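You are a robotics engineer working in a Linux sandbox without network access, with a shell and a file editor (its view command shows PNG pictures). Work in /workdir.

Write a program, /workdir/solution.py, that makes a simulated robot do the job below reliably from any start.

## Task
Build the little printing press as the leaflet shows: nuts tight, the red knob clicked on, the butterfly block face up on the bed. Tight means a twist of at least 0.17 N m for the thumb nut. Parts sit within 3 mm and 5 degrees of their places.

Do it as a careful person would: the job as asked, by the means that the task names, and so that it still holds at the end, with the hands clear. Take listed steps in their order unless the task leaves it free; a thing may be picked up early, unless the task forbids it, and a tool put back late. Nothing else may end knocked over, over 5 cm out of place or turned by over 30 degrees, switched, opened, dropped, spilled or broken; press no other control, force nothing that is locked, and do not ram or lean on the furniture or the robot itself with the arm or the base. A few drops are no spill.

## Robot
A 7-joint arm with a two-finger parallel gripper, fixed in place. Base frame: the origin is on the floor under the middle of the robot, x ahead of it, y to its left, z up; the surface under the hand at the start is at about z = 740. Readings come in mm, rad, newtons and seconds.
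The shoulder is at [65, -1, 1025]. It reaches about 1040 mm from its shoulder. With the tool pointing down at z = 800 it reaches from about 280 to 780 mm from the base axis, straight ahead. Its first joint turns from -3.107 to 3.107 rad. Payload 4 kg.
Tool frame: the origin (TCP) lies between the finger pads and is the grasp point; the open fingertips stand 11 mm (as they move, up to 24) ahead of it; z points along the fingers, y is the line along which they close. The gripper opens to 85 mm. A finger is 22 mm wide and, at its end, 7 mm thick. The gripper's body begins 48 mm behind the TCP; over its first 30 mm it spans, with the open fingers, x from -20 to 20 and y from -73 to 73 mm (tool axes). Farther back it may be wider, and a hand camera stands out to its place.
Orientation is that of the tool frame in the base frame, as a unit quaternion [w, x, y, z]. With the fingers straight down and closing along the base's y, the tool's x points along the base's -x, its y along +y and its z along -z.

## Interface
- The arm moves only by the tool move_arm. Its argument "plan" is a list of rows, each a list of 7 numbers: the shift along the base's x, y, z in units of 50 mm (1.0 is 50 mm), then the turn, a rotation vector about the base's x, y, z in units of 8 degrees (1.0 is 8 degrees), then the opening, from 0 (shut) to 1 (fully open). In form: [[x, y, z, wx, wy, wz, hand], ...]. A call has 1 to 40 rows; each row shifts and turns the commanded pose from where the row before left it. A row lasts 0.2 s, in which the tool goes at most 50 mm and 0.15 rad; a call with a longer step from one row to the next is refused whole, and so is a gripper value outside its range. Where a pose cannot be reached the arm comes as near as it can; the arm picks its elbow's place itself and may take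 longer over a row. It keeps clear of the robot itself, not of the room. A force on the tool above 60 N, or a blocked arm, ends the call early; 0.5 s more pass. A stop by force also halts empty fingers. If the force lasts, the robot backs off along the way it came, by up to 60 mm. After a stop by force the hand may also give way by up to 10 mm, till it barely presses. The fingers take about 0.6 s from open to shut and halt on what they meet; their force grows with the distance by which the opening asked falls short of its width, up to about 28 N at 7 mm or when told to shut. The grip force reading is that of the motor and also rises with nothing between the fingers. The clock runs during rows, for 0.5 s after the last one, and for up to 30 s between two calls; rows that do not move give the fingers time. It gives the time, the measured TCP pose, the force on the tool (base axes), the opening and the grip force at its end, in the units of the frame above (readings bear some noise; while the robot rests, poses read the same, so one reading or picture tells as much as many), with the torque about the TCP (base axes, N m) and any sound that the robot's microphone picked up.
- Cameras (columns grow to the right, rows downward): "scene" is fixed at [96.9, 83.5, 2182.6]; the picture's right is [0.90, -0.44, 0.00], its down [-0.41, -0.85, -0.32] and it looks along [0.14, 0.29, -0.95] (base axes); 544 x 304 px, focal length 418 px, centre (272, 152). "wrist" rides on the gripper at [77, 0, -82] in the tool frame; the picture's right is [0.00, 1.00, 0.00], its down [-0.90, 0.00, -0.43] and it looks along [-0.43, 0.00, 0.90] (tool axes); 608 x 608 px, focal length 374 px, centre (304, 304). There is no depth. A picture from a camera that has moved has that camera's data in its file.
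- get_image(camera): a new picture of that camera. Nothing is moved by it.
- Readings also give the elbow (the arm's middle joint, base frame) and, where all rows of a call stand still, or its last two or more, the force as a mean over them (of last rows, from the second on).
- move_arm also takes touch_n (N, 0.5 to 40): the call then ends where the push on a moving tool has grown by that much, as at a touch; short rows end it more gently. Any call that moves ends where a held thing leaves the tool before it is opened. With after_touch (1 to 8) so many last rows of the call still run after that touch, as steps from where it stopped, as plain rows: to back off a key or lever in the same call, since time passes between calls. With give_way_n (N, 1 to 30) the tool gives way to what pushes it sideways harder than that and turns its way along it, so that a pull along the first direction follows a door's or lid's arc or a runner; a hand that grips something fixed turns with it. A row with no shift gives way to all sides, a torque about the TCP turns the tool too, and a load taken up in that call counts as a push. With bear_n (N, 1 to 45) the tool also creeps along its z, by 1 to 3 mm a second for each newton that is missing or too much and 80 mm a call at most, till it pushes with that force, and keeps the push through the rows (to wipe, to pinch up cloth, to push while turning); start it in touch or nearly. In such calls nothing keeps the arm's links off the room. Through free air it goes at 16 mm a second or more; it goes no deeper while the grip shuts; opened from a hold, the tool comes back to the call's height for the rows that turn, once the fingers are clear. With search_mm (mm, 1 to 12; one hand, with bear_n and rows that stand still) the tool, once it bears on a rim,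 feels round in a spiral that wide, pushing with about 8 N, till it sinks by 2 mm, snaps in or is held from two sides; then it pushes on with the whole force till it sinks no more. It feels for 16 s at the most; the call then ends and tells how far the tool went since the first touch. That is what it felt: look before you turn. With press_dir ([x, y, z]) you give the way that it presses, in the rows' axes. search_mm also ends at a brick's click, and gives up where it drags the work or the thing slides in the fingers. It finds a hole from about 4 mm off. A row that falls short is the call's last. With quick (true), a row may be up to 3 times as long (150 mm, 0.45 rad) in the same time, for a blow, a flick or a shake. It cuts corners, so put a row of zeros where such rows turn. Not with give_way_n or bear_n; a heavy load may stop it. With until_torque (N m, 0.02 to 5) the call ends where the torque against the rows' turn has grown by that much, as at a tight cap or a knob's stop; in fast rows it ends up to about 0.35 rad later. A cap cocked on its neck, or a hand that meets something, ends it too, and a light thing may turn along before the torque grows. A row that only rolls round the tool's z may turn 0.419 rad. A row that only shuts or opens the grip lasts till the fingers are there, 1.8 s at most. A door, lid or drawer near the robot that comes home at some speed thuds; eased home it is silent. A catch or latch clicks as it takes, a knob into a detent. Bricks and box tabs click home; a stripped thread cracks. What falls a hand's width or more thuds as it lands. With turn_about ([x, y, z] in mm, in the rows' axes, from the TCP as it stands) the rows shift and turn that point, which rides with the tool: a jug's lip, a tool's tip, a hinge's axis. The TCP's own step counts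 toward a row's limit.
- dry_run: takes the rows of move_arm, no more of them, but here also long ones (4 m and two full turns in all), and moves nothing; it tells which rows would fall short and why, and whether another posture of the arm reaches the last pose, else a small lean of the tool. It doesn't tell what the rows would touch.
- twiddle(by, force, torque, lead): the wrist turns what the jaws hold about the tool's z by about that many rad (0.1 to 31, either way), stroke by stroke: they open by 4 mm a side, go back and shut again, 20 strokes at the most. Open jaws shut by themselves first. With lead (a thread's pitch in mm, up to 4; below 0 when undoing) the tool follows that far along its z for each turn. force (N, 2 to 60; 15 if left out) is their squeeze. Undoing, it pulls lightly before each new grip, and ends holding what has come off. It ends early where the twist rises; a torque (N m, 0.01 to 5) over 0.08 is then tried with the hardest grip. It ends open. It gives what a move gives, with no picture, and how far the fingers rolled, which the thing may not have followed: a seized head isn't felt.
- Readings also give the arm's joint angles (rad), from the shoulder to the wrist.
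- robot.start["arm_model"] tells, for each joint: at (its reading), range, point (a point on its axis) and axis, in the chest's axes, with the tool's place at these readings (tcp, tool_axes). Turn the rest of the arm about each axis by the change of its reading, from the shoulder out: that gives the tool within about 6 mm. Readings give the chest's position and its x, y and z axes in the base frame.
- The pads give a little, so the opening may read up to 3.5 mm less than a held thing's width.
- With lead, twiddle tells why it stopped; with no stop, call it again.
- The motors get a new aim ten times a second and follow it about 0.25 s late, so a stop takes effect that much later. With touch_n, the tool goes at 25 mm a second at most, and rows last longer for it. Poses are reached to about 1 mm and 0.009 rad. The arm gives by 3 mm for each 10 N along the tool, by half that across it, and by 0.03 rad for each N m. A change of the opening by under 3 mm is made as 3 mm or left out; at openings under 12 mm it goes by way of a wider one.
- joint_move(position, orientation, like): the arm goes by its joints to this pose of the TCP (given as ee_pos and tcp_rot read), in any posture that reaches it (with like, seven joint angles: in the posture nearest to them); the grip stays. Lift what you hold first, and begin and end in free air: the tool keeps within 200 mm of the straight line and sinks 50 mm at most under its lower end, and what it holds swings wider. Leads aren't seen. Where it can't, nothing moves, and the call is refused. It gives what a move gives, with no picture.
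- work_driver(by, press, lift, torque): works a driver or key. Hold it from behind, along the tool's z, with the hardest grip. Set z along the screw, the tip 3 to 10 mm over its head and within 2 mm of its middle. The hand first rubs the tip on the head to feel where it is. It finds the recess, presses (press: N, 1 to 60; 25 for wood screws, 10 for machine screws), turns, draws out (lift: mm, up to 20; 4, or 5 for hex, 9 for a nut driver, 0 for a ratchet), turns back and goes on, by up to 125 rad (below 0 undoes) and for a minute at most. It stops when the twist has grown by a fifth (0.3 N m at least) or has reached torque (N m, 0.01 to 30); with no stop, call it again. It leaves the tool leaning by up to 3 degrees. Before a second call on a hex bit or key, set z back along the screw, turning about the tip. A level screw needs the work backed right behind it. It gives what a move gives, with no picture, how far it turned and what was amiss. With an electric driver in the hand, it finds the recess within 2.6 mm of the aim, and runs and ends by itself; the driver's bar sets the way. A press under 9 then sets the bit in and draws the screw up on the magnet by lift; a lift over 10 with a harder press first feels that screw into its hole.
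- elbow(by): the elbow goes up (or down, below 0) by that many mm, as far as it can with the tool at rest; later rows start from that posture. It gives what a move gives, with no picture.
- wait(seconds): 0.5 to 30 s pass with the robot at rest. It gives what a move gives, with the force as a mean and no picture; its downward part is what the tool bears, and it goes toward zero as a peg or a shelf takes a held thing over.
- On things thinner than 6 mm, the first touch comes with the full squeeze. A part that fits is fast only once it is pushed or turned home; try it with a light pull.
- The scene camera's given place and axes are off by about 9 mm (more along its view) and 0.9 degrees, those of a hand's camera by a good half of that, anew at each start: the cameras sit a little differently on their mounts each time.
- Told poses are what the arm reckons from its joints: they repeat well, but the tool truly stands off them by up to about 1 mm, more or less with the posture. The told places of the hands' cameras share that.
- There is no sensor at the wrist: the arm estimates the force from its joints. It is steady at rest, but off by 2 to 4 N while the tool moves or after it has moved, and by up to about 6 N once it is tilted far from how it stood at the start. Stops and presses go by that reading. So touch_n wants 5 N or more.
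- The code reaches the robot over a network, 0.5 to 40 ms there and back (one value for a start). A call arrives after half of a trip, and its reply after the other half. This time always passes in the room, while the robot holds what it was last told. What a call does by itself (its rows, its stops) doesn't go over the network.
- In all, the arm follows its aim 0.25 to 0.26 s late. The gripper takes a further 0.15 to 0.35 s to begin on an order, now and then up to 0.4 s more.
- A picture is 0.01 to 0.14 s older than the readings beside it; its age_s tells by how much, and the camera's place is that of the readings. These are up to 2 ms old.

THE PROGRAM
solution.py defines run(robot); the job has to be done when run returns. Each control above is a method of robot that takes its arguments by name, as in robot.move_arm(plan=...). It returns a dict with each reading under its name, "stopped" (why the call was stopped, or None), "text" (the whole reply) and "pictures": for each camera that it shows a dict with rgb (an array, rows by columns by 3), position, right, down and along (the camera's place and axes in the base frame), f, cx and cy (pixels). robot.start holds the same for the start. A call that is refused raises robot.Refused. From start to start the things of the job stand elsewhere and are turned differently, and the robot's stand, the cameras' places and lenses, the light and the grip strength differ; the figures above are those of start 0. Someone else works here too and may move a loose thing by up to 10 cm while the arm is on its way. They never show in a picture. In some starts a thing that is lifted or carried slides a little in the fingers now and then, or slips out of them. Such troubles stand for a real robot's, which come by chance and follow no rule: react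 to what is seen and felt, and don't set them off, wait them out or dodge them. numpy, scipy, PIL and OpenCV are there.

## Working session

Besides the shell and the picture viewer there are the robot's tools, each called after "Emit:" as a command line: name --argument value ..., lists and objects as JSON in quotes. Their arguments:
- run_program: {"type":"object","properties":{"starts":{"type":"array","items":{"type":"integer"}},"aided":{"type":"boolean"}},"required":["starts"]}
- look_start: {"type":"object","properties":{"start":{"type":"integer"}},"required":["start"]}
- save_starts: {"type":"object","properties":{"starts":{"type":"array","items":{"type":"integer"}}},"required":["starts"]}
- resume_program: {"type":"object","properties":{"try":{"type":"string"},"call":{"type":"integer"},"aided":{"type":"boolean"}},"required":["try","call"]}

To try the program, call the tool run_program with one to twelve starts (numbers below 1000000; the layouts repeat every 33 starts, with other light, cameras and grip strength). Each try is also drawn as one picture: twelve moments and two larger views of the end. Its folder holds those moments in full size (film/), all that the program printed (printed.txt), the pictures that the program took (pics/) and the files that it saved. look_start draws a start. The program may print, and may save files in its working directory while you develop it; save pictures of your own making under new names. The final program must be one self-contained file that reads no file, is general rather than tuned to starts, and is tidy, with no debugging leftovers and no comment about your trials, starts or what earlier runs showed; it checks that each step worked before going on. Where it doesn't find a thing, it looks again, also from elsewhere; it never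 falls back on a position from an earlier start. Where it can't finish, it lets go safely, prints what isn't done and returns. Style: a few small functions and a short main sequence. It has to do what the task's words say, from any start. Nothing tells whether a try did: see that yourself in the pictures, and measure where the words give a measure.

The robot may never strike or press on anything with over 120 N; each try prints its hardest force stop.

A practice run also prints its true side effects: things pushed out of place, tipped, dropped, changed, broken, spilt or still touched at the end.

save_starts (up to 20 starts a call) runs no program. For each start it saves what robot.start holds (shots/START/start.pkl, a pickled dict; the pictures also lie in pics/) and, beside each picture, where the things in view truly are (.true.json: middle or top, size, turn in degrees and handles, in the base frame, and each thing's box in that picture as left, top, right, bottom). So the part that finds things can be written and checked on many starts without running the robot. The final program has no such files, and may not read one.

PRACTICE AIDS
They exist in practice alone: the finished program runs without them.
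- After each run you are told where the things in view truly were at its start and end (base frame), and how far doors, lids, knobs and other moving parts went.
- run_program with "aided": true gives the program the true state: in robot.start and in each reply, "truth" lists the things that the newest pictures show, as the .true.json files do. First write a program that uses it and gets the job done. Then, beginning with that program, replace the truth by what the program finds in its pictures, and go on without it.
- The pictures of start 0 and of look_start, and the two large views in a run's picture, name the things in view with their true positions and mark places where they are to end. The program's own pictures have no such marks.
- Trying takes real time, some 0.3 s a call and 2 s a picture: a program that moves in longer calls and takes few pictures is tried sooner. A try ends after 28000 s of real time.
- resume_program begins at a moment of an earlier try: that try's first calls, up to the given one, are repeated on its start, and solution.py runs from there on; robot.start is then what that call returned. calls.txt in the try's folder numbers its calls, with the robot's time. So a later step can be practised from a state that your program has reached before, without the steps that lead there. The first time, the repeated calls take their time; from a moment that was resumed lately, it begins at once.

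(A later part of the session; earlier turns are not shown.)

```bash
cd /workdir && cat src/10_geometry.py src/20_parts.py src/30_arm.py
```

```text
"""Builds the little printing press: finds each part with the hand camera, fits its model, and puts it in place."""
from contextlib import suppress
from functools import cached_property, lru_cache
from itertools import islice, product

import cv2
import numpy as np
from numpy.linalg import inv, norm
from scipy.spatial import ConvexHull
from scipy.spatial.transform import Rotation

# ---------------------------------------------------------------- geometry (mm, degrees, 4 x 4 poses)

X, Y, Z = np.eye(3)


def unit(v):
    return v / np.maximum(norm(v, axis=-1, keepdims=True), 1e-9)


def pose(at=(0, 0, 0), turn=(0, 0, 0)):
    """A pose from a place and a rotation vector or a rotation matrix."""
    T = np.eye(4)
    T[:3, :3] = turn if np.ndim(turn) == 2 else cv2.Rodrigues(np.radians(np.array(turn, float)))[0]
    T[:3, 3] = at
    return T


def axes(at, y, z):
    return pose(at, np.array([np.cross(y, z), y, z]).T)


def apply(T, points):
    return np.asarray(points, float) @ T[:3, :3].T + T[:3, 3]


def rotvec(T):
    return Rotation.from_matrix(T[:3, :3]).as_rotvec(degrees=True)


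def offset(A, B):
    """The shift and the turn that take pose A to pose B."""
    return np.r_[B[:3, 3] - A[:3, 3], rotvec(B @ inv(A))]


def apart(A, B):
    return norm(A[:3, 3] - B[:3, 3])


def nudge(T, step):
    return pose(T[:3, 3] + step[:3], pose(turn=step[3:])[:3, :3] @ T[:3, :3])


def heading(v):
    return np.degrees(np.arctan2(v[1], v[0]))


def angle(a, b):
    return np.degrees(np.arctan2(norm(np.cross(a, b)), a @ b))


def swing(a, b):
    """The shortest turn that takes direction a to direction b."""
    return unit(np.cross(a, b) + 1e-7 * np.cross(a, (1, 2, 0))) * angle(a, b)


def box(x, y, z):
    """Corners of a box; each side is a (from, to) pair or a centred length."""
    return np.array(list(product(*[s if np.ndim(s) else (-s / 2, s / 2) for s in (x, y, z)])), float)


def ring(diameter, z, at=(0, 0), sides=32):
    a = np.arange(sides) * 2 * np.pi / sides
    return np.c_[at[0] + diameter / 2 * np.cos(a), at[1] + diameter / 2 * np.sin(a), np.full(sides, z)]


def rod(diameter, z0, z1, at=(0, 0), sides=32):
    return np.r_[ring(diameter, z0, at, sides), ring(diameter, z1, at, sides)]


def shaft(diameter, x0, x1):
    return rod(diameter, x0, x1)[:, ::-1]


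class Shape:
    """A union of convex solids with closed lines drawn on them, and points along all its edges."""

    def __init__(self, solids, lines=(), spacing=2.0):
        self.solids, self.corners, self.planes = solids, np.concatenate(solids), []
        edges = [(a, b, n, n, 0) for line, n in lines for a, b in zip(line, np.roll(line, 1, 0))]
        for corners in solids:
            hull = ConvexHull(corners)
            self.planes.append(np.unique(hull.equations.round(5) + 0.0, axis=0))
            for i, (face, others) in enumerate(zip(hull.simplices, hull.neighbors)):
                for k, j in enumerate(others):
                    m, n = hull.equations[[i, j], :3]
                    if i < j and m @ n < 0.9999:
                        edges.append((corners[face[k - 1]], corners[face[k - 2]], m, n, 1))
        rows = []
        for a, b, m, n, solid in edges:
            count = int(np.ceil(norm(b - a) / spacing))
            rows += [np.r_[a + (b - a) * (k + 0.5) / count, (b - a) / count, m, n, solid] for k in range(count)]
        points, steps, left, right, solid = np.split(np.array(rows), (3, 6, 9, 12), axis=1)
        drawn, corner = solid[:, 0] == 0, (left * right).sum(1) < 0.8
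        filled = np.array([self.distance(points + 0.2 * unit(d)) < 0 for d in (left + right, left - right, right - left)])
        keep = drawn | ~filled.any(0) | (corner & (filled.sum(0) == 2) & ~filled[0])
        self.points, self.steps, self.left, self.right = points[keep], steps[keep], left[keep], right[keep]
        self.sharp = (drawn | corner)[keep]
        sparse = points[np.unique((points / 3).round(), axis=0, return_index=True)[1]]
        self.probes = np.r_[self.corners, sparse, [corners.mean(0) for corners in solids]]
        self.low, self.high = self.corners.min(0), self.corners.max(0)

    def distance(self, points):
        return np.min([(points @ p[:, :3].T + p[:, 3]).max(1) for p in self.planes], axis=0)

    def crossings(self, points, rays):
        """For each solid, after how many of their lengths the rays from the points enter it and leave it."""
        for p in self.planes:
            slope = rays @ p[:, :3].T + 1e-9
            t = -(points @ p[:, :3].T + p[:, 3] + 0.15) / slope
            yield np.where(slope < 0, t, 0).max(1, initial=0), np.where(slope > 0, t, 1).min(1, initial=1)

    def hides(self, points, eye):
        return np.any([enter < leave for enter, leave in self.crossings(points, eye - points)], axis=0)

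    def edges(self, eye):
        """Which edge points show from the eye."""
        a, b = (((eye - self.points) * n).sum(1) > 0 for n in (self.left, self.right))
        index = np.flatnonzero((a != b) | (self.sharp & a & b))
        return index[~self.hides(self.points[index], eye)]


def clearance(shape, T, obstacles, enough=12.0):
    """The least gap between a shape and some (shape, pose) obstacles, counted up to `enough`."""
    gap = enough
    for other, U in obstacles:
        for a, b, M in ((shape, other, inv(U) @ T), (other, shape, inv(T) @ U)):
            points = apply(M, a.probes)
            points = points[((points > b.low - gap) & (points < b.high + gap)).all(1)]
            if len(points):
                gap = min(gap, b.distance(points).min())
    return gap


def relief(points, obstacles, ceiling=900.0):
    """The points, set down from the ceiling on whatever lies under them."""
    above = points.reshape(-1, 3) * (1, 1, 0) + Z * ceiling
    fall = np.ones(len(above))
    for shape, T in obstacles:
        corners = apply(T, shape.corners)
        near = ((above > corners.min(0)) & (above < corners.max(0)))[:, :2].all(1)
        for enter, leave in shape.crossings(apply(inv(T), above[near]), -ceiling * T[2, :3]):
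            fall[near] = np.minimum(fall[near], np.where(enter < leave, enter, 1))
    return (above - ceiling * fall[:, None] * Z).reshape(points.shape)
# ---------------------------------------------------------------- the hand and the parts

SIDES = (-1, 1)
BOARD_TOP = 749.0
MOUNT = pose((77, 0, -81.8), Rotation.from_matrix([[0, -0.9028, -0.43], [1, 0, 0], [0, -0.43, 0.9028]]).as_matrix())


def fingertip(opening):
    """How far the fingertips stand ahead of the TCP."""
    return np.sqrt(57.15 ** 2 - (opening / 2 - 4.9) ** 2) - 32


@lru_cache(None)
def jaws(opening):
    """The fingers and the palm: what the camera sees of the hand."""
    t, h = fingertip(opening), opening / 2
    finger = [box(22, (h, h + 7.5), (t - 38, t)), box(16, (h + 7, h + 13), (t - 45, t - 7)),
              box(28, (h, h + 13), (t - 52, t - 38)),
              np.r_[box(18, (h + 13, h + 31), (t - 58, t - 43)), box(18, (54, 70), (-96, -80))],
              np.r_[box(39, (h - 2, h + 12), (t - 56, t - 50)), box(39, (8, 18), (-86, -78))]]
    palm = np.r_[box(34, 30, (-49, -48)), box(34, 86, (-105, -75))]
    return Shape(finger + [solid * (1, -1, 1) for solid in finger] + [palm], spacing=50)


@lru_cache(None)
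def hand(opening):
    return Shape(jaws(opening).solids + [rod(84, -320, -104, sides=8), box((-57, -30), 44, (-123, -83)),
                                         box((60, 105), 44, (-118, -78)), box((0, 80), 104, (-176, -147))], spacing=3)


def grasp(point, closing, approach, width, depth):
    """The tool's pose with the fingertips `depth` past the point."""
    return axes(point + approach * (depth - fingertip(width)), closing, approach)


def leaning(towards, degrees):
    return np.sin(np.radians(degrees)) * towards - np.cos(np.radians(degrees)) * Z


def holes(diameter, height, places):
    return [(ring(diameter, s * height / 2, at), s * Z) for s in SIDES for at in places]


class Kind:
    """A kind of part. Its own z is up, as it sits in the press.

    grip, grasps: the width and the grasps that put it in place; pinches: (point, closing axis, width) for moving it;
    rests: directions that may point up; turns: axes of half turns that leave it as it was; axis: that of a round part;
    spins: the turns about that axis with which it may go in; entry: the length of its way into its place;
    seat: how much of that may be left where it counts as in; tips: a lean from which it settles upright by itself.
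    """

    def __init__(self, name, shape, colours, rests, grip=0, grasps=(), pinches=(), turns=(), axis=None,
                 spins=(), entry=0, seat=4, tips=0):
        self.name, self.shape, self.colours, self.grip, self.axis = name, shape, colours, grip, axis
        self.entry, self.seat, self.tips = entry, seat, tips
        self.grasps = [g @ pose(turn=Z * a) for g in grasps for a in (0, 180)]
        self.pinches, self.rests = pinches, unit(np.array(rests, float))
        self.turns = [np.eye(4)] + [pose(turn=t * 180) for t in turns]
        self.spins = [pose(turn=axis * a) for a in spins] or [T for T in self.turns if T[2, 2] > 0]
        extent = shape.high - shape.low
        self.size = norm(extent)
        self.likenesses = [pose(turn=R) for R in Rotation.create_group("O").as_matrix()
                           if np.allclose(abs(R) @ extent, extent, atol=3)]


# Ranges of log(red / green), log(green / blue) and log(brightness), each counted from the colour of the board.
TEAL, NAVY = ((-2, -0.22), (-0.32, 0.1), (-4, 1)), ((-2, -0.22), (-2, -0.33), (-4, 1))
BLUE, RED = ((-2, -0.25), (-0.6, -0.2), (-4, 1)), ((0.3, 3), (-0.5, 0.15), (-4, 1))
BRASS, WHITE = ((-0.2, 0.32), (0.25, 3), (-4, 1)), ((-0.2, -0.05), (-0.4, -0.13), (-0.2, 1))
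STEEL, BLACK = ((-0.2, -0.03), (-0.3, -0.06), (-1.3, -0.1)), ((-0.2, -0.03), (-0.3, -0.08), (-4, -0.45))

WING = [(0, 3), (4, 6.6), (10, 12), (16, 14.2), (19.2, 13.5), (19.9, 10.5), (16.6, 4.2), (11.6, 0), (10, -1.2),
        (12.4, -3), (13.2, -6.5), (11.7, -10.8), (7, -12.8), (3, -11.3), (0.8, -7)]
BUTTERFLY = np.array([(x, y, 5) for x, y in WING] + [(-x, y, 5) for x, y in WING[:0:-1]])
POSTS = [(44.5 * a, 25 * b) for a in SIDES for b in SIDES]
O, OVER, ROUND = np.zeros(3), pose(turn=X * 180), [pose(turn=Z * a)[:3, 0] for a in range(0, 180, 15)]
PANELS = [(np.array([(x, y, 0), (x + 100.7, y, 0), (x + 100.7, y + 86, 0), (x, y + 86, 0)]), Z)
          for x, y in ((-201.4, 15), (-100.7, 101), (0, 15), (100.7, 101))]

TABLE = Shape([box(3000, 3000, (-100, -9))], spacing=500)
BOARD = Shape([box(780, 330, (-9, 0))], spacing=4)
CRADLES = Shape([box((x - w, x + w), (-107, -63), (0, 16)) for x, w in ((200, 30), (-260, 30), (341, 15))], spacing=4)
LEAFLET = Shape([box(420, (6, 303), (-12, 0))], PANELS, spacing=6)
BASE = Kind("base", Shape([box(100, 100, (0, 3.7)), box(159.5, 169.5, (3.7, 15.3))]
                          + [rod(5.8, 15.3, 128, at, 16) for at in POSTS]
                          + [box(71.5, (59.8 * s, 68.2 * s), (15.3, 55.5)) for s in SIDES]
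                          + [box((30.3 * a, 35.8 * a), (59.8 * s, 68.2 * s), (55.5, 60.5)) for a in SIDES for s in SIDES],
                          spacing=2.5), [BLACK, STEEL], [Z], turns=[Z])
FRAME = Kind("side frame",
             Shape([box(23.6, 71.6, (-46.5, -41.5)), box(13.7, 15, (-41.5, -27.7))]
                   + [box(13.7, (7.5 * s, 35.8 * s), (-41.5, 46.5)) for s in SIDES], holes(7.4, 93, [(0, -25), (0, 25)])),
             [TEAL], [Z, (1, 0, -0.056), Y], 72, [grasp(Z * 46.5, Y, -Z, 72, 18)],
             [(Z * z, Y, 72) for z in (0, 25)] + [(Y * y + Z * z, X, 14) for y in (-22, 22) for z in (0, 25)]
             + [(Z * 36, X, 14)], [Z], entry=113)
DRIVE = Kind("drive roller", Shape([shaft(30, -35.5, 35.5), shaft(13.8, -54, -35.5), shaft(13.8, 35.5, 54),
                                    shaft(8.8, 54, 68.3)]),
             [STEEL], [Z], 30, [grasp(O, Y, -Z, 30, 5.5)], [(O, Y, 30)], axis=X, entry=82)
BED = Kind("bed", Shape([box(57.6, 179.6, 8)], spacing=3), [WHITE], [Z], 58,
           [grasp(Y * 46.8 * s, X, leaning(-Y * s, 8), 58, 0.8) for s in SIDES], [(O, X, 58)], [X, Y, Z], entry=5)
ROLLER = Kind("top roller", Shape([shaft(29.6, -35.5, 35.5)] + [shaft(13.8, 35.5 * s, 54 * s) for s in SIDES]),
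              [NAVY], [Z], 30, [grasp(O, Y, -Z, 30, 5.5)], [(O, Y, 30)], [Z], axis=X, entry=44)
BEARING = Kind("bearing block",
               Shape([box(13, 13.9, (-10.7, -1.2)), box(15.3, 13.9, (-1.2, 10.7))]
                     + [box((7.65 * s, 10.15 * s), 21.4, (-1.2, 10.7)) for s in SIDES], spacing=1.2),
               [BRASS], [Z, -Z, X, Y, (0.93, 0, 0.36), (0, 0.93, 0.36)], 21, [grasp(Z * 11, X, -Z, 21, 9)],
               [(Z * 4, X, 21), (Z * 4, Y, 22)], [Z], entry=22, tips=12)
BAR = Kind("bridge bar", Shape([box(13.7, 71.8, 10)], holes(7.4, 10, [(0, -25), (0, 25)])),
           [RED], [Z, X, (0.37, 0, 0.93), (0, 0.18, 1)], 14, [grasp(O, X, -Z, 14, 3)],
           [(O, X, 14), (O, Y, 72), (O, Z, 10)], [Z], entry=20, tips=30)
NUT = Kind("thumb nut", Shape([rod(23, -6.5, 6.5)], holes(6.4, 13, [(0, 0)]), 1.5),
           [BRASS], [Z, X, (0.55, 0, 0.84)], 23, [grasp(O, d, -Z, 23, 3.5) for d in ROUND],
           [(O, d, 23) for d in ROUND] + [(O, Z, 13)], axis=Z, spins=range(0, 360, 30), entry=10, seat=7.5, tips=30)
KNOB = Kind("knob", Shape([shaft(43, -8, 8), shaft(20, -13.2, -8)], [(ring(10.6, -13.2)[:, ::-1], -X)]),
            [RED], [Z, X, -X], 44, [grasp(O, Y, leaning(-X, a), 44, 6) for a in (25, 15, 10, 35)],
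            [(O, Y, 44), (Z * 13, X, 16)], axis=X, spins=(0, -20, 20), entry=14, seat=7)
BLOCK = Kind("butterfly block", Shape([box(45.7, 45.7, 10)], [(BUTTERFLY, Z)]),
             [BLUE, BRASS], [Z, -Z], 46, [grasp(Y * -4, X, -Z, 46, 3), grasp(Y * -4, X, leaning(Y, 8), 46, 1.8)],
             [(O, X, 46), (O, Y, 46)])

# The leaflet's steps in their order: a kind and its place in the frame of the base.
STEPS = ([(FRAME, (44.5 * s, 0, 62.5)) for s in SIDES]
         + [(DRIVE, (0, 0, 41)), (BED, (0, 0, 60)), (ROLLER, (0, 0, 79))]
         + [(BEARING, (44.5 * s, 0, 97)) for s in SIDES] + [(BAR, (44.5 * s, 0, 114)) for s in SIDES]
         + [(NUT, (*POSTS[i], 125.5)) for i in (0, 3, 1, 2)]
         + [(KNOB, (68, 0, 41)), (BLOCK, (0, -55, 69))])


# ---------------------------------------------------------------- the arm

SHOULDER = np.array([60.0, 0.0, 1025.0])
UPPER_ARM, FOREARM, WRIST_TO_TCP = 420.8, 314.3, 309.5


class Trouble(Exception):
    pass


def bearing(point):
    return heading(point - SHOULDER)


def down(head, lean=0.0):
    """The tool pointing down with the camera's side towards `head`, the fingers leaning that way by `lean`."""
    return pose(turn=Z * head) @ pose(turn=X * 180) @ pose(turn=Y * lean)


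def posture(T):
    """With the elbow up: the distance from shoulder to wrist, and the angles of the last three joints."""
    w = T[:3, 3] - WRIST_TO_TCP * T[:3, 2] - SHOULDER
    d, side = norm(w), unit(np.cross(Z, w))
    bend = np.arccos(np.clip((UPPER_ARM ** 2 + d ** 2 - FOREARM ** 2) / (2 * UPPER_ARM * d), -1, 1))
    forearm = unit(w - UPPER_ARM / d * (np.cos(bend) * w + np.sin(bend) * np.cross(w, side)))
    hinge = unit(np.cross(forearm, T[:3, 2]))
    return d, angle(hinge, side), angle(forearm, T[:3, 2]), heading((-hinge @ T[:3, 1], hinge @ T[:3, 0]))


def reachable(T):
    span, twist, flex, roll = posture(T)
    return 250 < span < 723.5 and twist < 100 and 15 < flex < 110 and abs(roll) < 160


def polar(T):
    """Bearing, radius, height, tilt and roll: a straight line in these keeps the last joint off its stop."""
    local = pose(turn=-Z * bearing(T[:3, 3])) @ T
    tilt, roll = swing(-Z, local[:3, 2]), posture(T)[3]
    spin = heading((pose(turn=-tilt) @ local)[:3, 0])
    radius = norm((T[:3, 3] - SHOULDER)[:2])
    return np.r_[bearing(T[:3, 3]), radius, T[2, 3], tilt[:2], roll + (spin - roll + 180) % 360 - 180]


def arc(A, B):
    a, b = polar(A), polar(B)
    count = 1 + int(max(np.abs(b - a) / (4, 40, 40, 7, 7, 7)))
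    return [pose((*SHOULDER[:2], 0), Z * c[0]) @ pose((c[1], 0, c[2]), (c[3], c[4], 0)) @ down(c[5])
            for c in np.linspace(a, b, count + 1)[1:]]


class Arm:
    """T is the tool's measured pose, aim the commanded one, from which the rows count."""

    def __init__(self, robot):
        self.robot, self.opening, self.heard = robot, 85.0, ""
        self.read(robot.start)
        self.aim = self.T

    def read(self, reply):
        self.reply, self.heard = reply, self.heard + str(reply.get("heard") or "")
        self.T = pose(reply["ee_pos"], Rotation.from_quat(np.roll(reply["tcp_rot"], -1)).as_matrix())
        return reply

    def fail(self, why):
        self.aim = self.T
        raise Trouble(why)

    def send(self, steps, expected="as much as was asked", **options):
        """Runs the rows; tells whether the expected kind of stop ended them."""
        plan = [[*map(float, step / (50, 50, 50, 8, 8, 8)), float(self.opening) / 85] for step in steps]
        for i in range(0, len(plan), 40):
            reply = self.read(self.robot.move_arm(plan=plan[i:i + 40], **options))
            if "out of reach" in reply["text"] or reply["stopped"] and expected not in reply["stopped"]:
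                self.fail(reply["stopped"] or "a pose is out of reach")
            if reply["stopped"]:
                return True
        return False

    def rows(self, path, step):
        for B in path:
            d, self.aim = offset(self.aim, B), B
            count = 1 + int(max(norm(d[:3]) / step, norm(d[3:]) / 8.4))
            yield from [d / count] * count

    def follow(self, path, step=40.0, rest=0):
        """Moves through the poses in free air; where it ends off the last one, goes there from where it stands."""
        for _ in range(3):
            self.send([*self.rows(path, step)] + [np.zeros(6)] * rest)
            lag = offset(self.aim, self.T)
            if norm(lag[:3]) < (2.5 if rest else 6) and norm(lag[3:]) < 4:
                self.aim = nudge(self.aim, lag / 4)
                return
            note("LAG", np.round(lag, 1), rest)
            self.aim, path, step, rest = self.T if rest else self.aim, path[-1:], 10, 2
        self.fail("the arm didn't get to its aim")

    def shift(self, by, step=10):
        self.follow([pose(by) @ self.aim], step)

    def push(self, by, force):
        """Moves straight on till the tool meets the force; tells whether it did."""
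        count = 1 + int(norm(by) / 40)
        touched = self.send([np.r_[by / count, O]] * count, touch_n=force)
        self.aim = pose(unit(by) * (unit(by) @ offset(self.aim, self.T)[:3]) if touched else by) @ self.aim
        return touched

    def feel(self, way):
        """Bears that way on a rim and feels round for the hole."""
        self.send([np.zeros(6)] * 3, expected="", bear_n=9, search_mm=3, press_dir=way.tolist())
        self.aim = self.T

    def grip(self, opening):
        self.opening = min(opening, 85)
        self.send([np.zeros(6)] * 3)
        return self.reply["opening"]

    def screw(self, at, by, torque):
        """Turns the nut there on and rolls the wrist back; gives the turn and whether the torque was reached."""
        self.follow([pose(at) @ down(heading(self.aim[:3, 0]))], step=8, rest=1)
        reply = self.read(self.robot.twiddle(by=float(by), lead=1, torque=torque))
        note("twiddle", round(by, 1), torque, reply["fingers rolled"], np.round(self.T[:3, 3] - at, 1), (reply["stopped"] or "")[:30], self.heard)
        self.aim, self.opening = self.T, reply["opening"]
        if self.opening < NUT.grip or norm(self.T[:3, 3] - at) > 6:
            self.fail("the fingers lost a thumb nut")
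        rolls = np.linspace(0, np.degrees(0.8 - reply["joint angles"][6]), 4)[1:]
        self.follow([self.aim @ pose(turn=-Z * roll) for roll in rolls], rest=1)
        return reply["fingers rolled"], "torque" in (reply["stopped"] or "")

    def wound(self):
        """Whether the arm has got into a posture in which a joint may run into its stop."""
        return abs(self.reply["joint angles"][2]) > 1.2 or abs(self.reply["joint angles"][4]) > 2.2

    def unwind(self, T):
        """Goes to a pose close by with the elbow up, where the arm finds a way to."""
        like = np.radians([bearing(T[:3, 3]), 20, 0, 85, 0, 80, posture(T)[3]])
        turn = np.roll(Rotation.from_matrix(T[:3, :3]).as_quat(), 1)
        with suppress(self.robot.Refused):
            self.read(self.robot.joint_move(position=T[:3, 3].tolist(), orientation=turn.tolist(), like=like.tolist()))
        self.aim = self.T
```

```bash
cd /workdir && cat src/40_fit.py src/45_detect.py
```

```text
# ---------------------------------------------------------------- fitting shapes to pictures


def sample(image, uv):
    uv = uv.astype(np.float32)
    return cv2.remap(image, uv[..., 0], uv[..., 1], cv2.INTER_LINEAR, borderMode=cv2.BORDER_REPLICATE)


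class View:
    """A picture, with the camera's pose put right by `skew`; `free` marks what the hand leaves clear."""

    def __init__(self, picture, skew=np.eye(4), opening=None):
        self.f, self.centre = picture["f"], np.array([picture["cx"], picture["cy"]]) - 0.5
        turn = Rotation.from_matrix(np.array([picture[k] for k in ("right", "down", "along")]).T)
        self.told = pose(picture["position"], turn.as_matrix())
        self.T, self.tool = self.told @ skew, self.told @ inv(MOUNT)
        self.image = cv2.GaussianBlur(picture["rgb"].astype(np.float32), (0, 0), 0.7)
        self.covers = [] if opening is None else [(jaws(round(opening)), self.tool)]
        self.free = np.pad(self.beside(self.covers)[4:-4, 4:-4], 4)

    def beside(self, bodies):
        """Which pixels show none of the bodies."""
        clear = np.ones(self.image.shape[:2], np.uint8)
        for shape, T in bodies:
            for solid in shape.solids:
                cv2.fillConvexPoly(clear, cv2.convexHull(np.int32(self.pixels(apply(T, solid)).clip(-9999, 9999))), 0)
        return cv2.erode(clear, np.ones((11, 11)))

    @cached_property
    def strokes(self):
        """For eight directions, how much (in percent) each pixel speaks for or against an edge that runs that way."""
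        light = 20 + cv2.blur(self.image.mean(2), (9, 9))[..., None]
        gx, gy = (cv2.Sobel(self.image, -1, *d) / 8 / light for d in ((1, 0), (0, 1)))
        xx, xy, yy = (gx * gx).sum(2), (gx * gy).sum(2), (gy * gy).sum(2)
        maps = (np.maximum((yy - xx) * np.cos(a) - 2 * xy * np.sin(a), 0) ** 2 / (xx + yy + 1e-9) / (xx + yy + 0.06 ** 2)
                for a in np.arange(8, dtype=np.float32) * np.pi / 4)
        maps = (cv2.GaussianBlur(cv2.dilate(m, np.ones((3, 3))), (0, 0), 1) - 0.3 for m in maps)
        return np.array([np.int8(np.rint(100 * m) * self.free) for m in maps])

    def shows(self, points):
        return sample(self.free, self.pixels(points)) > 0

    def pixels(self, points):
        c = apply(inv(self.T), points)
        return self.centre + self.f * c[..., :2] / np.maximum(c[..., 2:], 1)

    def outline(self, shape, T, covers=()):
        """Which edge points of the shape show in this picture."""
        eye = self.T[:3, 3]
        index = shape.edges(apply(inv(T), eye))
        uv = self.pixels(apply(T, shape.points[index]))
        index = index[((uv > 5) & (uv < np.array(self.image.shape[1::-1]) - 6)).all(1)]
        for other, U in [*self.covers, *covers]:
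            index = index[~other.hides(apply(inv(U) @ T, shape.points[index]), apply(inv(U), eye))]
        return index

    def match(self, points, steps, reach):
        """For edge points: their normals in the picture, the way to the real edge, its strength, their length."""
        uv = self.pixels(points)
        along = self.pixels(points + steps) - uv
        length, along = norm(along, axis=1), unit(along)
        normal = along[:, ::-1] * (1, -1)
        t = np.arange(-np.ceil(2 * reach) - 1.5, np.ceil(2 * reach) + 2, 0.5)
        line = uv[:, None] + t[:, None] * normal[:, None]
        profile = sum(sample(self.image, line + k * along[:, None]) for k in (-1.5, 0, 1.5)) / 3
        g = norm(profile[:, 2:] - profile[:, :-2], axis=2) / (20 + profile.mean((1, 2)))[:, None]
        before, g, after, t = g[:, :-2], g[:, 1:-1], g[:, 2:], t[2:-2]
        strength = g ** 2 / (g ** 2 + 0.08 ** 2) * (g >= after) * (g > before)
        best = np.arange(len(g)), np.argmax(strength * g ** 0.25 * np.exp(-0.5 * (t / reach) ** 2), axis=1)
        fine = (before - after)[best] / np.minimum((before + after - 2 * g)[best], -1e-6)
        return normal, t[best[1]] + 0.25 * np.clip(fine, -1, 1), strength[best], np.minimum(length, 6)


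def edge_equations(view, shape, T, index, reach, focus):
    """How the picture's edges would move with the shape (6 columns) and with the camera on its mount (6 more)."""
    points = apply(T, shape.points[index])
    normal, gap, strength, length = view.match(points, shape.steps[index] @ T[:3, :3].T, reach)
    if focus is not None:
        length *= 0.03 + 1 / (1 + (norm(points - focus, axis=1) / 35) ** 4)
    c = apply(inv(view.T), points)
    g = np.c_[normal, -(normal * c[:, :2]).sum(1) / c[:, 2]] * view.f / c[:, 2:]
    w = g @ view.T[:3, :3].T
    return np.c_[w, np.radians(np.cross(points - T[:3, 3], w)), -g, -np.radians(np.cross(c, g)), gap, strength, length]


def fit(shape, T, views, spread, reaches=(5, 3, 2, 1.5, 1, 1), covers=(), frame=np.eye(4), focus=None, mount=False):
    """Moves the shape onto the pictures' edges; gives its pose and the share of its edges that were found.

    `spread` is how far it may be from T along and about the frame's axes. With `mount` the views are put right too.
    """
    prior, into = T, np.kron(np.eye(2), frame[:3, :3].T) / np.array(spread)[:, None]
    stiff = np.diag(np.r_[np.zeros(6), np.full(6, 1 if mount else 1e12)])
    stiff[:6, :6] = into.T @ into
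    for n, reach in enumerate(reaches):
        if n % 2 == 0:
            shown = [view.outline(shape, T, covers) for view in views]
        rows = [edge_equations(v, shape, T, index, reach, focus) for v, index in zip(views, shown) if len(index)]
        if not rows:
            return T, 0.0
        A, gap, strength, length = np.split(np.concatenate(rows), (12, 13, 14), axis=1)
        x, pull = np.zeros((12, 1)), stiff @ np.r_[offset(T, prior), np.zeros(6)][:, None]
        for _ in range(4):
            w = strength * length / 4 / (1 + ((A @ x - gap) / (0.6 * reach)) ** 2)
            x = np.linalg.solve(A.T @ (A * w) + stiff, A.T @ (w * gap) + pull)
        T = nudge(T, x[:6, 0])
        for view in views if mount else ():
            view.T = view.T @ pose(x[6:9, 0], x[9:, 0])
    return T, float((strength * length * np.exp(-0.5 * (A @ x - gap) ** 2)).sum() / length.sum())


def scan(shape, poses, shifts, views, most=60):
    """How well the pictures' edges bear out each of the poses at each of the shifts."""
    score = np.zeros((len(poses), len(shifts)))
    for view in views:
        moves, (_, rows, columns) = np.float32(shifts @ view.T[:3, :3]).T[:, None], view.strokes.shape
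        for row, T in zip(score, poses):
            index = shape.edges(apply(inv(T), view.T[:3, 3]))
            stride = 1 + len(index) // most
            points, steps = apply(T, shape.points[index[::stride]]), shape.steps[index[::stride]] @ T[:3, :3].T
            along = view.pixels(points + steps) - view.pixels(points)
            way = np.int32(np.round(heading(along.T) / 22.5))[:, None] % 8
            x, y, z = np.float32(apply(inv(view.T), points)).T[..., None] + moves
            u, v = (np.int32(np.clip(view.f * c / np.maximum(z, 1) + float(middle + 0.5), 0, size - 1))
                    for c, middle, size in zip((x, y), view.centre, (columns, rows)))
            length = np.float32(stride * np.minimum(norm(along, axis=1), 12))
            row += length @ view.strokes.ravel()[(way * rows + v) * columns + u]
    return score / (100 * len(views))


def seek(shape, poses, shifts, views, spread, covers=(), most=60, frame=np.eye(4)):
    """The best of the poses and shifts, fitted; and the share of its edges that were found."""
    score = scan(shape, poses, shifts, views, most)
    i, j = np.unravel_index(score.argmax(), score.shape)
    return fit(shape, pose(shifts[j]) @ poses[i], views, spread, (4, 3, 2, 1.5, 1, 1), covers, frame)
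# ---------------------------------------------------------------- finding things in pictures

LOOSE, LEVEL = (5, 5, 3, 5, 5, 8), (5, 5, 0.01, 0.01, 0.01, 5)


class Thing:
    """A part and its pose; `place` is its pose in the frame of the base, once it is built in."""

    def __init__(self, kind, T, quality=1.0, merit=0.0):
        self.kind, self.T, self.quality, self.merit, self.place = kind, T, quality, merit, None


def grid(xs, ys, z):
    return np.stack([*np.meshgrid(xs, ys), np.full((len(ys), len(xs)), z)], -1)


def lattice(x, y, step, levels=(0,)):
    return np.array(list(product(np.arange(-x, x + 0.1, step), np.arange(-y, y + 0.1, step), levels)))


def mosaic(views, maps, points):
    """The mean of the views' maps at these points, over the views that show them."""
    seen = [view.shows(points) for view in views]
    total = sum(sample(image, view.pixels(points)) * s for view, image, s in zip(views, maps, seen))
    return np.float32(total / np.maximum(sum(seen), 1)), np.float32(sum(seen) > 0)


def guess_board(views):
    """The board: a yellowish oblong on a grey ground, with its long side towards the robot."""
    warmth = [(v.image[..., 0] - v.image[..., 2]) / (v.image[..., 0] + v.image[..., 2] + 20) for v in views]
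    around = np.pad(np.zeros((68, 158), np.float32), 5, constant_values=-1)
    inside = np.pad(np.ones((64, 154), np.float32), 7)
    found = []
    for yaw in np.arange(-180, 30, 1.5):
        points = apply(pose(turn=Z * yaw), grid(np.arange(-750, 750, 5), np.arange(130, 950, 5), BOARD_TOP))
        image, seen = mosaic(views, warmth, points)
        score = sum(cv2.matchTemplate(image.clip(0, 0.25), k, cv2.TM_CCORR)
                    / (cv2.matchTemplate(seen, abs(k), cv2.TM_CCORR) + 0.2 * abs(k).sum()) for k in (inside, around))
        _, best, _, (i, j) = cv2.minMaxLoc(score)
        found.append((best, pose(points[j + 38:j + 40, i + 83:i + 85].mean((0, 1)), Z * yaw)))
    return max(found, key=lambda f: f[0])[1]


def find_board(guess, views):
    poses = [guess @ pose(turn=Z * a) for a in np.arange(-5, 5.1, 0.5)]
    return seek(BOARD, poses, lattice(54, 54, 3), views, LEVEL, most=200)[0]


def find_leaflet(board, views):
    """The leaflet leans on its stand behind the board."""
    poses = [board @ pose((0, 240, -9), Z * a) @ pose(turn=X * 61) for a in np.arange(-24, 24.1, 1)]
    return seek(LEAFLET, poses, lattice(141, 33, 3) @ board[:3, :3].T, views, (5, 5, 0.01, 0.3, 0.3, 2), most=300)[0]


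def board_colour(board, views):
    points = apply(board, grid(np.arange(-370, 370, 10), np.arange(-150, 150, 10), 0))
    return np.median(np.concatenate([sample(v.image, v.pixels(points))[v.shows(points)] for v in views]), axis=0)


def painted(view, colour, wood):
    """Which pixels have the colour."""
    r, g, b = np.log((view.image + 8) / (wood + 8)).transpose(2, 0, 1)
    return np.float32(np.all([(low < c) & (c < high) for c, (low, high) in zip((r - g, g - b, (r + g + b) / 3), colour)], 0))


def spots(kind, colour, views, wood, area, known=()):
    """The middles of the most marked patches of the colour in the area, a grid of points 2 mm apart."""
    points = area + Z * min(kind.shape.high[2], 25)
    image, _ = mosaic(views, [painted(view, colour, wood) * view.beside(known) for view in views], points)
    near, far = (cv2.GaussianBlur(image, (0, 0), kind.size / k, borderType=cv2.BORDER_REPLICATE) for k in (14, 5))
    blobs = near - far
    peaks = (blobs == cv2.dilate(blobs, np.ones((9, 9)))) & (blobs > 0.015)
    return points[peaks][np.argsort(-blobs[peaks])[:14]]


def supports(spot, reach, obstacles):
    """The heights at which a thing near the spot may lie or lean."""
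    tops = np.unique(relief(spot + lattice(reach, reach, reach / 2), obstacles)[:, 2].round())[:3]
    return np.r_[tops, (tops[1:] + tops[:-1]) / 2]


def resting(kind, up, yaw, at):
    """The part's pose when it rests at this point with its direction `up` pointing up."""
    T = pose(turn=Z * yaw) @ pose(turn=swing(up, Z))
    return pose(at - Z * apply(T, kind.shape.corners)[:, 2].min()) @ T


def upright(kind, T):
    """The same part, described so that first its own z, then its x, points as far up as its symmetry allows."""
    T = max((T @ turn for turn in kind.turns), key=lambda U: U[2, :3] @ (0.5, 0.4, 1))
    if kind.axis is X:
        return T @ pose(turn=X * heading(T[2, [2, 1]] * (1, -1)))
    return T @ pose(turn=Z * heading(T[2])) if kind.axis is Z else T


def sighting(kind, T, quality, views):
    merit = quality ** 2 * scan(kind.shape, [T], O[None], views, 999)[0, 0] * len(views) ** 0.5
    return Thing(kind, upright(kind, T), quality, merit)


def locate(kind, spot, views, ground, bodies):
    """For each way up that such a part may lie near the spot, its likeliest pose."""
    views = [view for view in views if view.shows(spot + box(16, 16, 0)[None]).all()]
    views = sorted(views, key=lambda view: norm(view.T[:3, 3] - spot)
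                   + 999 * any(s.hides(apply(inv(T), [spot]), apply(inv(T), view.T[:3, 3]))[0] for s, T in bodies))[:4]
    reach = min(6 + kind.size / 5, 28)
    shifts = lattice(reach, reach, 2.3, supports(spot, min(kind.size / 3, 20), ground + bodies))
    for up in kind.rests if views else ():
        count = 1 if kind.axis is not None and abs(kind.axis @ up) > 0.99 else int(10 + 0.7 * kind.size)
        poses = [resting(kind, up, 360 * i / count, spot * (1, 1, 0)) for i in range(count)]
        yield sighting(kind, *seek(kind.shape, poses, shifts, views, LOOSE, bodies), views)


def solids(things):
    return [(thing.kind.shape, thing.T) for thing in things]


def choose(sightings, wanted, bodies):
    """The best sightings of the wanted parts, of which no two overlap."""
    chosen = []
    for thing in sorted(sightings, key=lambda thing: -thing.merit):
        if (thing.quality > 0.45 and sum(t.kind is thing.kind for t in chosen) < wanted.count(thing.kind)
                and clearance(thing.kind.shape, thing.T, bodies + solids(chosen), 0) > -2.5):
            chosen.append(thing)
    return chosen


def find_parts(wanted, views, wood, area, ground, leaflet, known):
    """Tries the kinds of each colour at the patches of that colour, till all are clearly seen."""
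    found = []
    for colour in (TEAL, NAVY, WHITE, RED, BLUE, STEEL, BRASS):
        missing = [k for i, k in enumerate(wanted)
                   if colour in k.colours and wanted[:i].count(k) >= sum(t.kind is k for t in found)]
        if not missing:
            continue
        alike = leaflet + solids(t for t in known + found if colour in t.kind.colours)
        bodies, sightings, chosen = solids(known + found), [], []
        for spot in spots(min(missing, key=lambda k: k.size), colour, views, wood, area, alike):
            if all(shape.distance(apply(inv(T), [spot])) > 3 for shape, T in solids(found + chosen)):
                sightings += [t for kind in dict.fromkeys(missing) for t in locate(kind, spot, views, ground, bodies)]
                chosen = choose(sightings, missing, bodies)
            if sum(thing.quality > 0.6 and thing.merit > 35 for thing in chosen) == len(missing):
                break
        found += chosen
    return found
```

```bash
cd /workdir && cat src/50_cell.py src/60_plan.py
```

```text
# ---------------------------------------------------------------- the work place

CRUISE = 897.0
CLOSE_IN = (14, 10, 8, 6, 4, 3, 2, 2, 1.5, 1, 1, 1)
ROUND_THE_BASE = ((260, -140, 0), (230, -90, -15), (300, -45, 20), (230, 0, -15), (300, 45, 20), (230, 90, -15), (260, 140, 0))


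def viewpoint(target, distance, head, lean):
    """The tool's pose that shows the target in the part of the picture that the fingers leave free."""
    camera = down(head, lean) @ MOUNT
    return pose(target - apply(camera, distance * unit(np.array([0, -0.15, 1])))) @ down(head, lean)


class Cell:
    """The arm, its camera, and what is known of the things on the table."""

    def __init__(self, robot):
        self.robot, self.arm, self.skew = robot, Arm(robot), np.eye(4)
        self.board, self.wood, self.base = None, None, None
        self.ground, self.leaflet, self.things = [], [], []
        self.hold = None

    def bodies(self, but=None):
        return solids(thing for thing in [self.base, *self.things] if thing and thing is not but)

    def holds(self):
        return self.arm.reply["opening"] > self.hold.width - 6

    def loose(self):
        return [thing for thing in self.things if thing.place is None]

    def built(self, at):
        return next((t for t in self.things if t.place is not None and np.allclose(t.place[:3, 3], at)), None)

    def topside(self, kind, T):
        """A nut or a bar looks the same either way up, so its top is taken to be where it was.

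        One that is first seen on its side has tipped off the board, and its top faces away from there.
        """
        at = apply(inv(self.board), T[:3, 3])
        tops = [t.T[:3, 2] for t in self.things if t.kind is kind and apart(t.T, T) < 20 and abs(t.T[:3, 2] @ T[:3, 2]) > 0.7]
        top = tops[0] if tops else Z + self.board[:3, :3] @ unit((at - at.clip(BOARD.low, BOARD.high)) * (1, 1, 0)) / 2
        return T @ OVER if kind in (NUT, BAR) and top @ T[:3, 2] < 0 else T

    def room(self, tool, opening, but=None, enough=12.0):
        return clearance(hand(round(opening)), tool, self.ground + self.leaflet + self.bodies(but), enough)

    def set_board(self, T):
        self.board, self.ground = T, [(shape, T) for shape in (TABLE, BOARD, CRADLES)]

    def set_base(self, T):
        for thing in self.things:
            if thing.place is not None:
                thing.T = T @ inv(self.base.T) @ thing.T
        self.base.T = T

    def raised(self, T, level=CRUISE):
        """The pose lifted till the hand and what it holds pass over everything, and drawn in to stay within reach."""
        points = np.r_[hand(0).corners, hand(85).corners]
        if self.hold:
            points = np.r_[points, apply(self.hold.T, self.hold.kind.shape.corners)]
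        for _ in range(100):
            T = pose(Z * max(0, level - apply(T, points)[:, 2].min())) @ T
            span, _, flex, _ = posture(T)
            if span < 723.5 and flex < 112:
                break
            T = nudge(T, np.r_[-3 * unit((T[:3, 3] - SHOULDER) * (1, 1, 0)), swing(T[:3, 2], -Z) / 20 * (flex >= 112)])
        return T

    def travel(self, goal, opening=0):
        """Up, over and slowly down; the fingers go to their opening on the way over."""
        arm = self.arm
        if arm.wound():
            with suppress(Trouble):
                arm.follow([self.raised(arm.aim, CRUISE + 90)])
            arm.unwind(arm.aim)
        if apart(self.raised(arm.aim), arm.aim) > 3:
            arm.follow([self.raised(arm.aim)])
        arm.opening = opening
        over = self.raised(goal)
        arm.follow(arc(arm.aim, over), rest=2 * np.allclose(over, goal))
        if not np.allclose(over, goal):
            arm.follow([goal], step=13, rest=2)

    def snap(self):
        picture = self.robot.get_image(camera="wrist")["pictures"]["wrist"]
        return View(picture, self.skew, self.arm.reply["opening"])

    def look(self, target, distance, turn=0, lean=0):
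        """A picture of the target, from as near the wished turn and lean as the arm gets."""
        choices = product(range(-90, 91, 15), range(-20, 51, 5), (0, 40, 80))
        for dt, dl, dd in sorted(choices, key=lambda d: abs(d[0]) + 2 * abs(d[1]) + d[2]):
            T = viewpoint(target, distance + dd, bearing(target) + turn + dt, lean + dl)
            if reachable(T) and self.room(T, 85, enough=20) >= 20:
                self.travel(T, 85)
                return self.snap()
        raise Trouble("a place can't be looked at")

    def sweep(self, turn):
        """Pictures of the whole board and the table round it."""
        row = range(-360, 361, 180)
        places = [(x, -100, 0) for x in row] + [(x, 110, 0) for x in row[::-1]]
        return [self.look(apply(self.board, at), 330, turn, 10) for at in places]

    def area(self, things=()):
        """Points on whatever a loose part may lie on."""
        points = apply(self.board, grid(np.arange(-500, 500, 2), np.arange(-204, 280, 2), 0))
        return relief(points, self.ground + solids(things))

    def find_base(self, views):
        seen = [thing for spot in spots(BASE, BLACK, views, self.wood, self.area()[20:190, 90:-90])[:3]
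                for thing in locate(BASE, spot, views, self.ground[:2], [])]
        if not seen:
            raise Trouble("the base wasn't found")
        return max(seen, key=lambda thing: thing.merit)

    def explore(self, turn):
        """Finds the board, the base and the leaflet, and how the camera sits on its mount."""
        pictures = self.robot.start["pictures"]
        self.set_board(guess_board([View(pictures["scene"]), View(pictures["wrist"], opening=85)]))
        self.arm.unwind(pose(self.arm.T[:3, 3]) @ down(bearing(self.arm.T[:3, 3])))
        views = self.sweep(turn)
        self.set_board(find_board(self.board, views))
        self.wood, self.leaflet = board_colour(self.board, views), [(LEAFLET, find_leaflet(self.board, views))]
        self.base = self.find_base(views)
        views += [self.look(apply(self.base.T, Z * 60), *how) for how in ROUND_THE_BASE]
        level = resting(BASE, Z, heading(self.base.T[:3, 0]), self.base.T[:3, 3] * (1, 1, 0) + Z * BOARD_TOP)
        self.base.T, quality = fit(BASE.shape, level, views, (20, 20, 0.01, 0.01, 0.01, 10), CLOSE_IN, mount=True)
        note("calibration", round(quality, 2))
        if quality < 0.55:
            raise Trouble("the base wasn't seen well")
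        self.skew = inv(views[0].told) @ views[0].T
        self.set_board(find_board(self.board, views[:10]))
        self.leaflet = [(LEAFLET, find_leaflet(self.board, views[:10]))]
        return views

    def take_stock(self, views):
        """Finds the parts that are not yet built in."""
        press = [self.base] + [thing for thing in self.things if thing.place is not None]
        wanted = [kind for kind, at in STEPS if not self.built(at)]
        found = find_parts(wanted, views, self.wood, self.area(press), self.ground, self.leaflet, press)
        self.things = press[1:] + [Thing(thing.kind, self.topside(thing.kind, thing.T)) for thing in found]
        note("found", len(self.things))

    def survey(self, turn):
        views = self.sweep(turn)
        T, quality = fit(BASE.shape, self.base.T, views, LEVEL, covers=self.bodies(self.base))
        if quality < 0.5:
            parts = [apply(t.place, solid) for t in self.things if t.place is not None for solid in t.kind.shape.solids]
            poses = [self.base.T @ pose(turn=Z * a) for a in range(-36, 37, 3)]
            T, quality = seek(Shape(BASE.shape.solids + parts, spacing=4), poses, lattice(111, 111, 3), views, LEVEL, most=120)
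        if quality < 0.4:
            raise Trouble("the base wasn't found")
        self.set_base(T)
        self.take_stock(views)
# ---------------------------------------------------------------- choosing grasps

FACES = np.r_[np.eye(3), -np.eye(3)]


def back(tool, distance):
    return tool @ pose(-Z * distance)


def opening_for(width):
    return min(width + 14, 85)


def within_reach(tool):
    return tool[2, 2] < -0.45 and reachable(tool) and reachable(back(tool, 45))


def strain(tool):
    """Grows as the wrist comes near the end of its roll, or near lying straight."""
    _, _, flex, roll = posture(tool)
    return abs(roll) / 60 + max(30 - flex, 0) / 5


def leeway(cell, thing, tool, width):
    """How much room the hand has, up to 6 mm, to come in open and to shut there; below zero where it can't."""
    if not within_reach(tool) or cell.room(tool, width, thing, 1) < 0.8:
        return -1
    others = cell.bodies(thing) + cell.leaflet + cell.ground[2:]
    return min(clearance(hand(opening_for(width)), back(tool, d), others, 7.5) for d in (0, 20, 45)) - 1.5


def way_in(kind, base):
    """The direction from which a part goes into its place."""
    return base[:3, 0] if kind is KNOB else Z


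def ways_to_build(kind, grip, goal):
    """The poses in which the part fills its place and that the arm reaches with this grasp."""
    hover = pose(way_in(kind, goal) * (kind.entry + 20))
    targets = [goal @ spin for spin in kind.spins]
    return [T for T in targets if within_reach(T @ grip) and reachable(hover @ T @ grip)]


def plan_build(cell, thing, T, goal):
    """The best grasp that takes the part from the pose T into its place, and the pose that it gets there."""
    kind, options = thing.kind, []
    for grip in kind.grasps if T[2, 2] > 0.995 else ():
        targets = ways_to_build(kind, grip, goal)
        room = leeway(cell, thing, T @ grip, kind.grip) if targets else -1
        options += [(strain(U @ grip) + strain(T @ grip) / 2 - 30 * U[2, 2] - room, grip, U) for U in targets if room > 0]
    for _, grip, target in sorted(options, key=lambda option: option[0]):
        if cell.room(target @ grip, kind.grip + 6, thing, 1) > -0.5:
            return grip, target
    return None


def free_spots(cell, thing):
    """The places on the board with most room round them, at an easy reach."""
    points = apply(cell.board, grid(np.arange(-400, 401, 5), np.arange(-175, 176, 5), 0))
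    rise = relief(points, cell.ground + cell.bodies(thing))[..., 2] - BOARD_TOP
    gap, wide = (5 * cv2.distanceTransform(np.uint8(flat), cv2.DIST_L2, 5) for flat in (abs(rise) < 1, rise < 45))
    stretch = abs(norm((points - SHOULDER)[..., :2], axis=2) - 520)
    score = np.minimum(gap, wide - 30).clip(max=70) - stretch / 20 - np.maximum(stretch - 140, 0)
    score[gap < thing.kind.size / 3] = -999
    for _ in range(5):
        best = points.reshape(-1, 3)[score.argmax()]
        score[norm(points - best, axis=2) < 50] = -999
        yield best


def places(cell, thing, grip, width, rest):
    """Free places at which the hand can leave the part lying as in the pose `rest`."""
    for at, yaw in product(free_spots(cell, thing), sorted(range(-180, 180, 30), key=abs)):
        T = pose(at, Z * (bearing(at) + yaw - heading((rest @ grip)[:3, 0]))) @ rest
        if (within_reach(T @ grip) and clearance(thing.kind.shape, T, cell.bodies(thing) + cell.ground[2:], 15) >= 15
                and leeway(cell, thing, T @ grip, width) > 4):
            yield T


def pinches(kind, T):
    """The grasps within reach for a part that lies in the pose T, each with its width and its drawbacks."""
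    up = T[2, :3]
    for (point, closing, width), side, lean in product(kind.pinches, SIDES, range(-60, 61, 5)):
        approach = apply(pose(turn=closing * lean), unit(closing * (up @ closing) - up))
        if abs(up @ closing) < 0.45 and within_reach(T @ grasp(point, closing * side, approach, width, 0)):
            cost = (lean / 20) ** 2 + 10 * abs(up @ closing) + norm(point) / 10 + 3 * (width != kind.grip)
            for depth, aside in product((12, 8, 5, 3, 1, -1), (0, -3, 3, -6, 6)):
                grip = grasp(point, closing * side, approach, width, depth) @ pose(X * aside)
                yield grip, width, cost + abs(aside) / 3 + 0.8 * max(6 - depth, 0)


def fits(kind, grip, width):
    """Whether only the pads touch the part in this grasp."""
    return clearance(jaws(width + 5), back(grip, -5), [(kind.shape, np.eye(4))], 2) > 1.5


def grounded(kind, T, level):
    return pose(Z * (level - apply(T, kind.shape.corners)[:, 2].min())) @ T


def settled(kind, T):
    """The pose in which a part comes to lie that is let go on the board in the pose T."""
    up = max(FACES, key=lambda up: T[2, :3] @ up)
    return upright(kind, grounded(kind, nudge(T, np.r_[O, swing(T[:3, :3] @ up, Z)]), BOARD_TOP))


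def ways_to_lay(kind, grip, width, least):
    """Poses more upright than `least` in which this grasp can leave the part on level ground, with their drawbacks."""
    for flat in (resting(kind, up, 0, O) for up in FACES if up[2] > least):
        closing, approach = (flat @ grip)[:3, 1:3].T
        tilt = np.clip(angle(approach, -Z) - 25, 0, kind.tips * (flat[2, 2] > 0.9))
        if abs(closing[2]) < 0.1 and angle(approach, -Z) - tilt < 63:
            rest = grounded(kind, pose(turn=unit(swing(approach, -Z)) * tilt) @ flat, 0)
            drop = max(1.2 - apply(rest @ grip, hand(width).corners)[:, 2].min(), 0)
            if drop < 3.5:
                yield pose(Z * drop) @ rest, drop + (angle(rest[:3, :3] @ grip[:3, 2], -Z) / 25) ** 2 - 100 * flat[2, 2]


def shifts(cell, thing, T, least):
    """Grasps that lift the part from the pose T, with poses to lay it down in that are more upright than `least`."""
    kind, ground = thing.kind, relief(T[:3, 3] + lattice(15, 15, 15), cell.ground[:2])[:, 2].min()
    options = [(cost + more, grip, width, rest) for grip, width, cost in pinches(kind, T)
               if apply(T @ grip, jaws(width).corners)[:, 2].min() > ground + 1
               for rest, more in ways_to_lay(kind, grip, width, least)]
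    tried = []
    for _, grip, width, rest in sorted(options, key=lambda option: option[0]):
        turns = np.r_[grip[:3, 1:3], rest[:3, 1:3]]
        if not any(np.allclose(turns, old) for old in tried):
            if fits(kind, grip, width) and leeway(cell, thing, T @ grip, width) > 0:
                tried.append(turns)
                yield grip, width, rest


def plan_shift(cell, thing, T, goal, least=-2):
    """A grasp, its width, and a free place to set the part down at, from where it can be righted or built in."""
    for grip, width, rest in islice(shifts(cell, thing, T, least), 12):
        for place in islice(places(cell, thing, grip, width, rest), 16):
            lying = settled(thing.kind, place)
            if plan_build(cell, thing, lying, goal) or plan_shift(cell, thing, lying, goal, lying[2, 2] + 0.5):
                return grip, width, place
    return None
```

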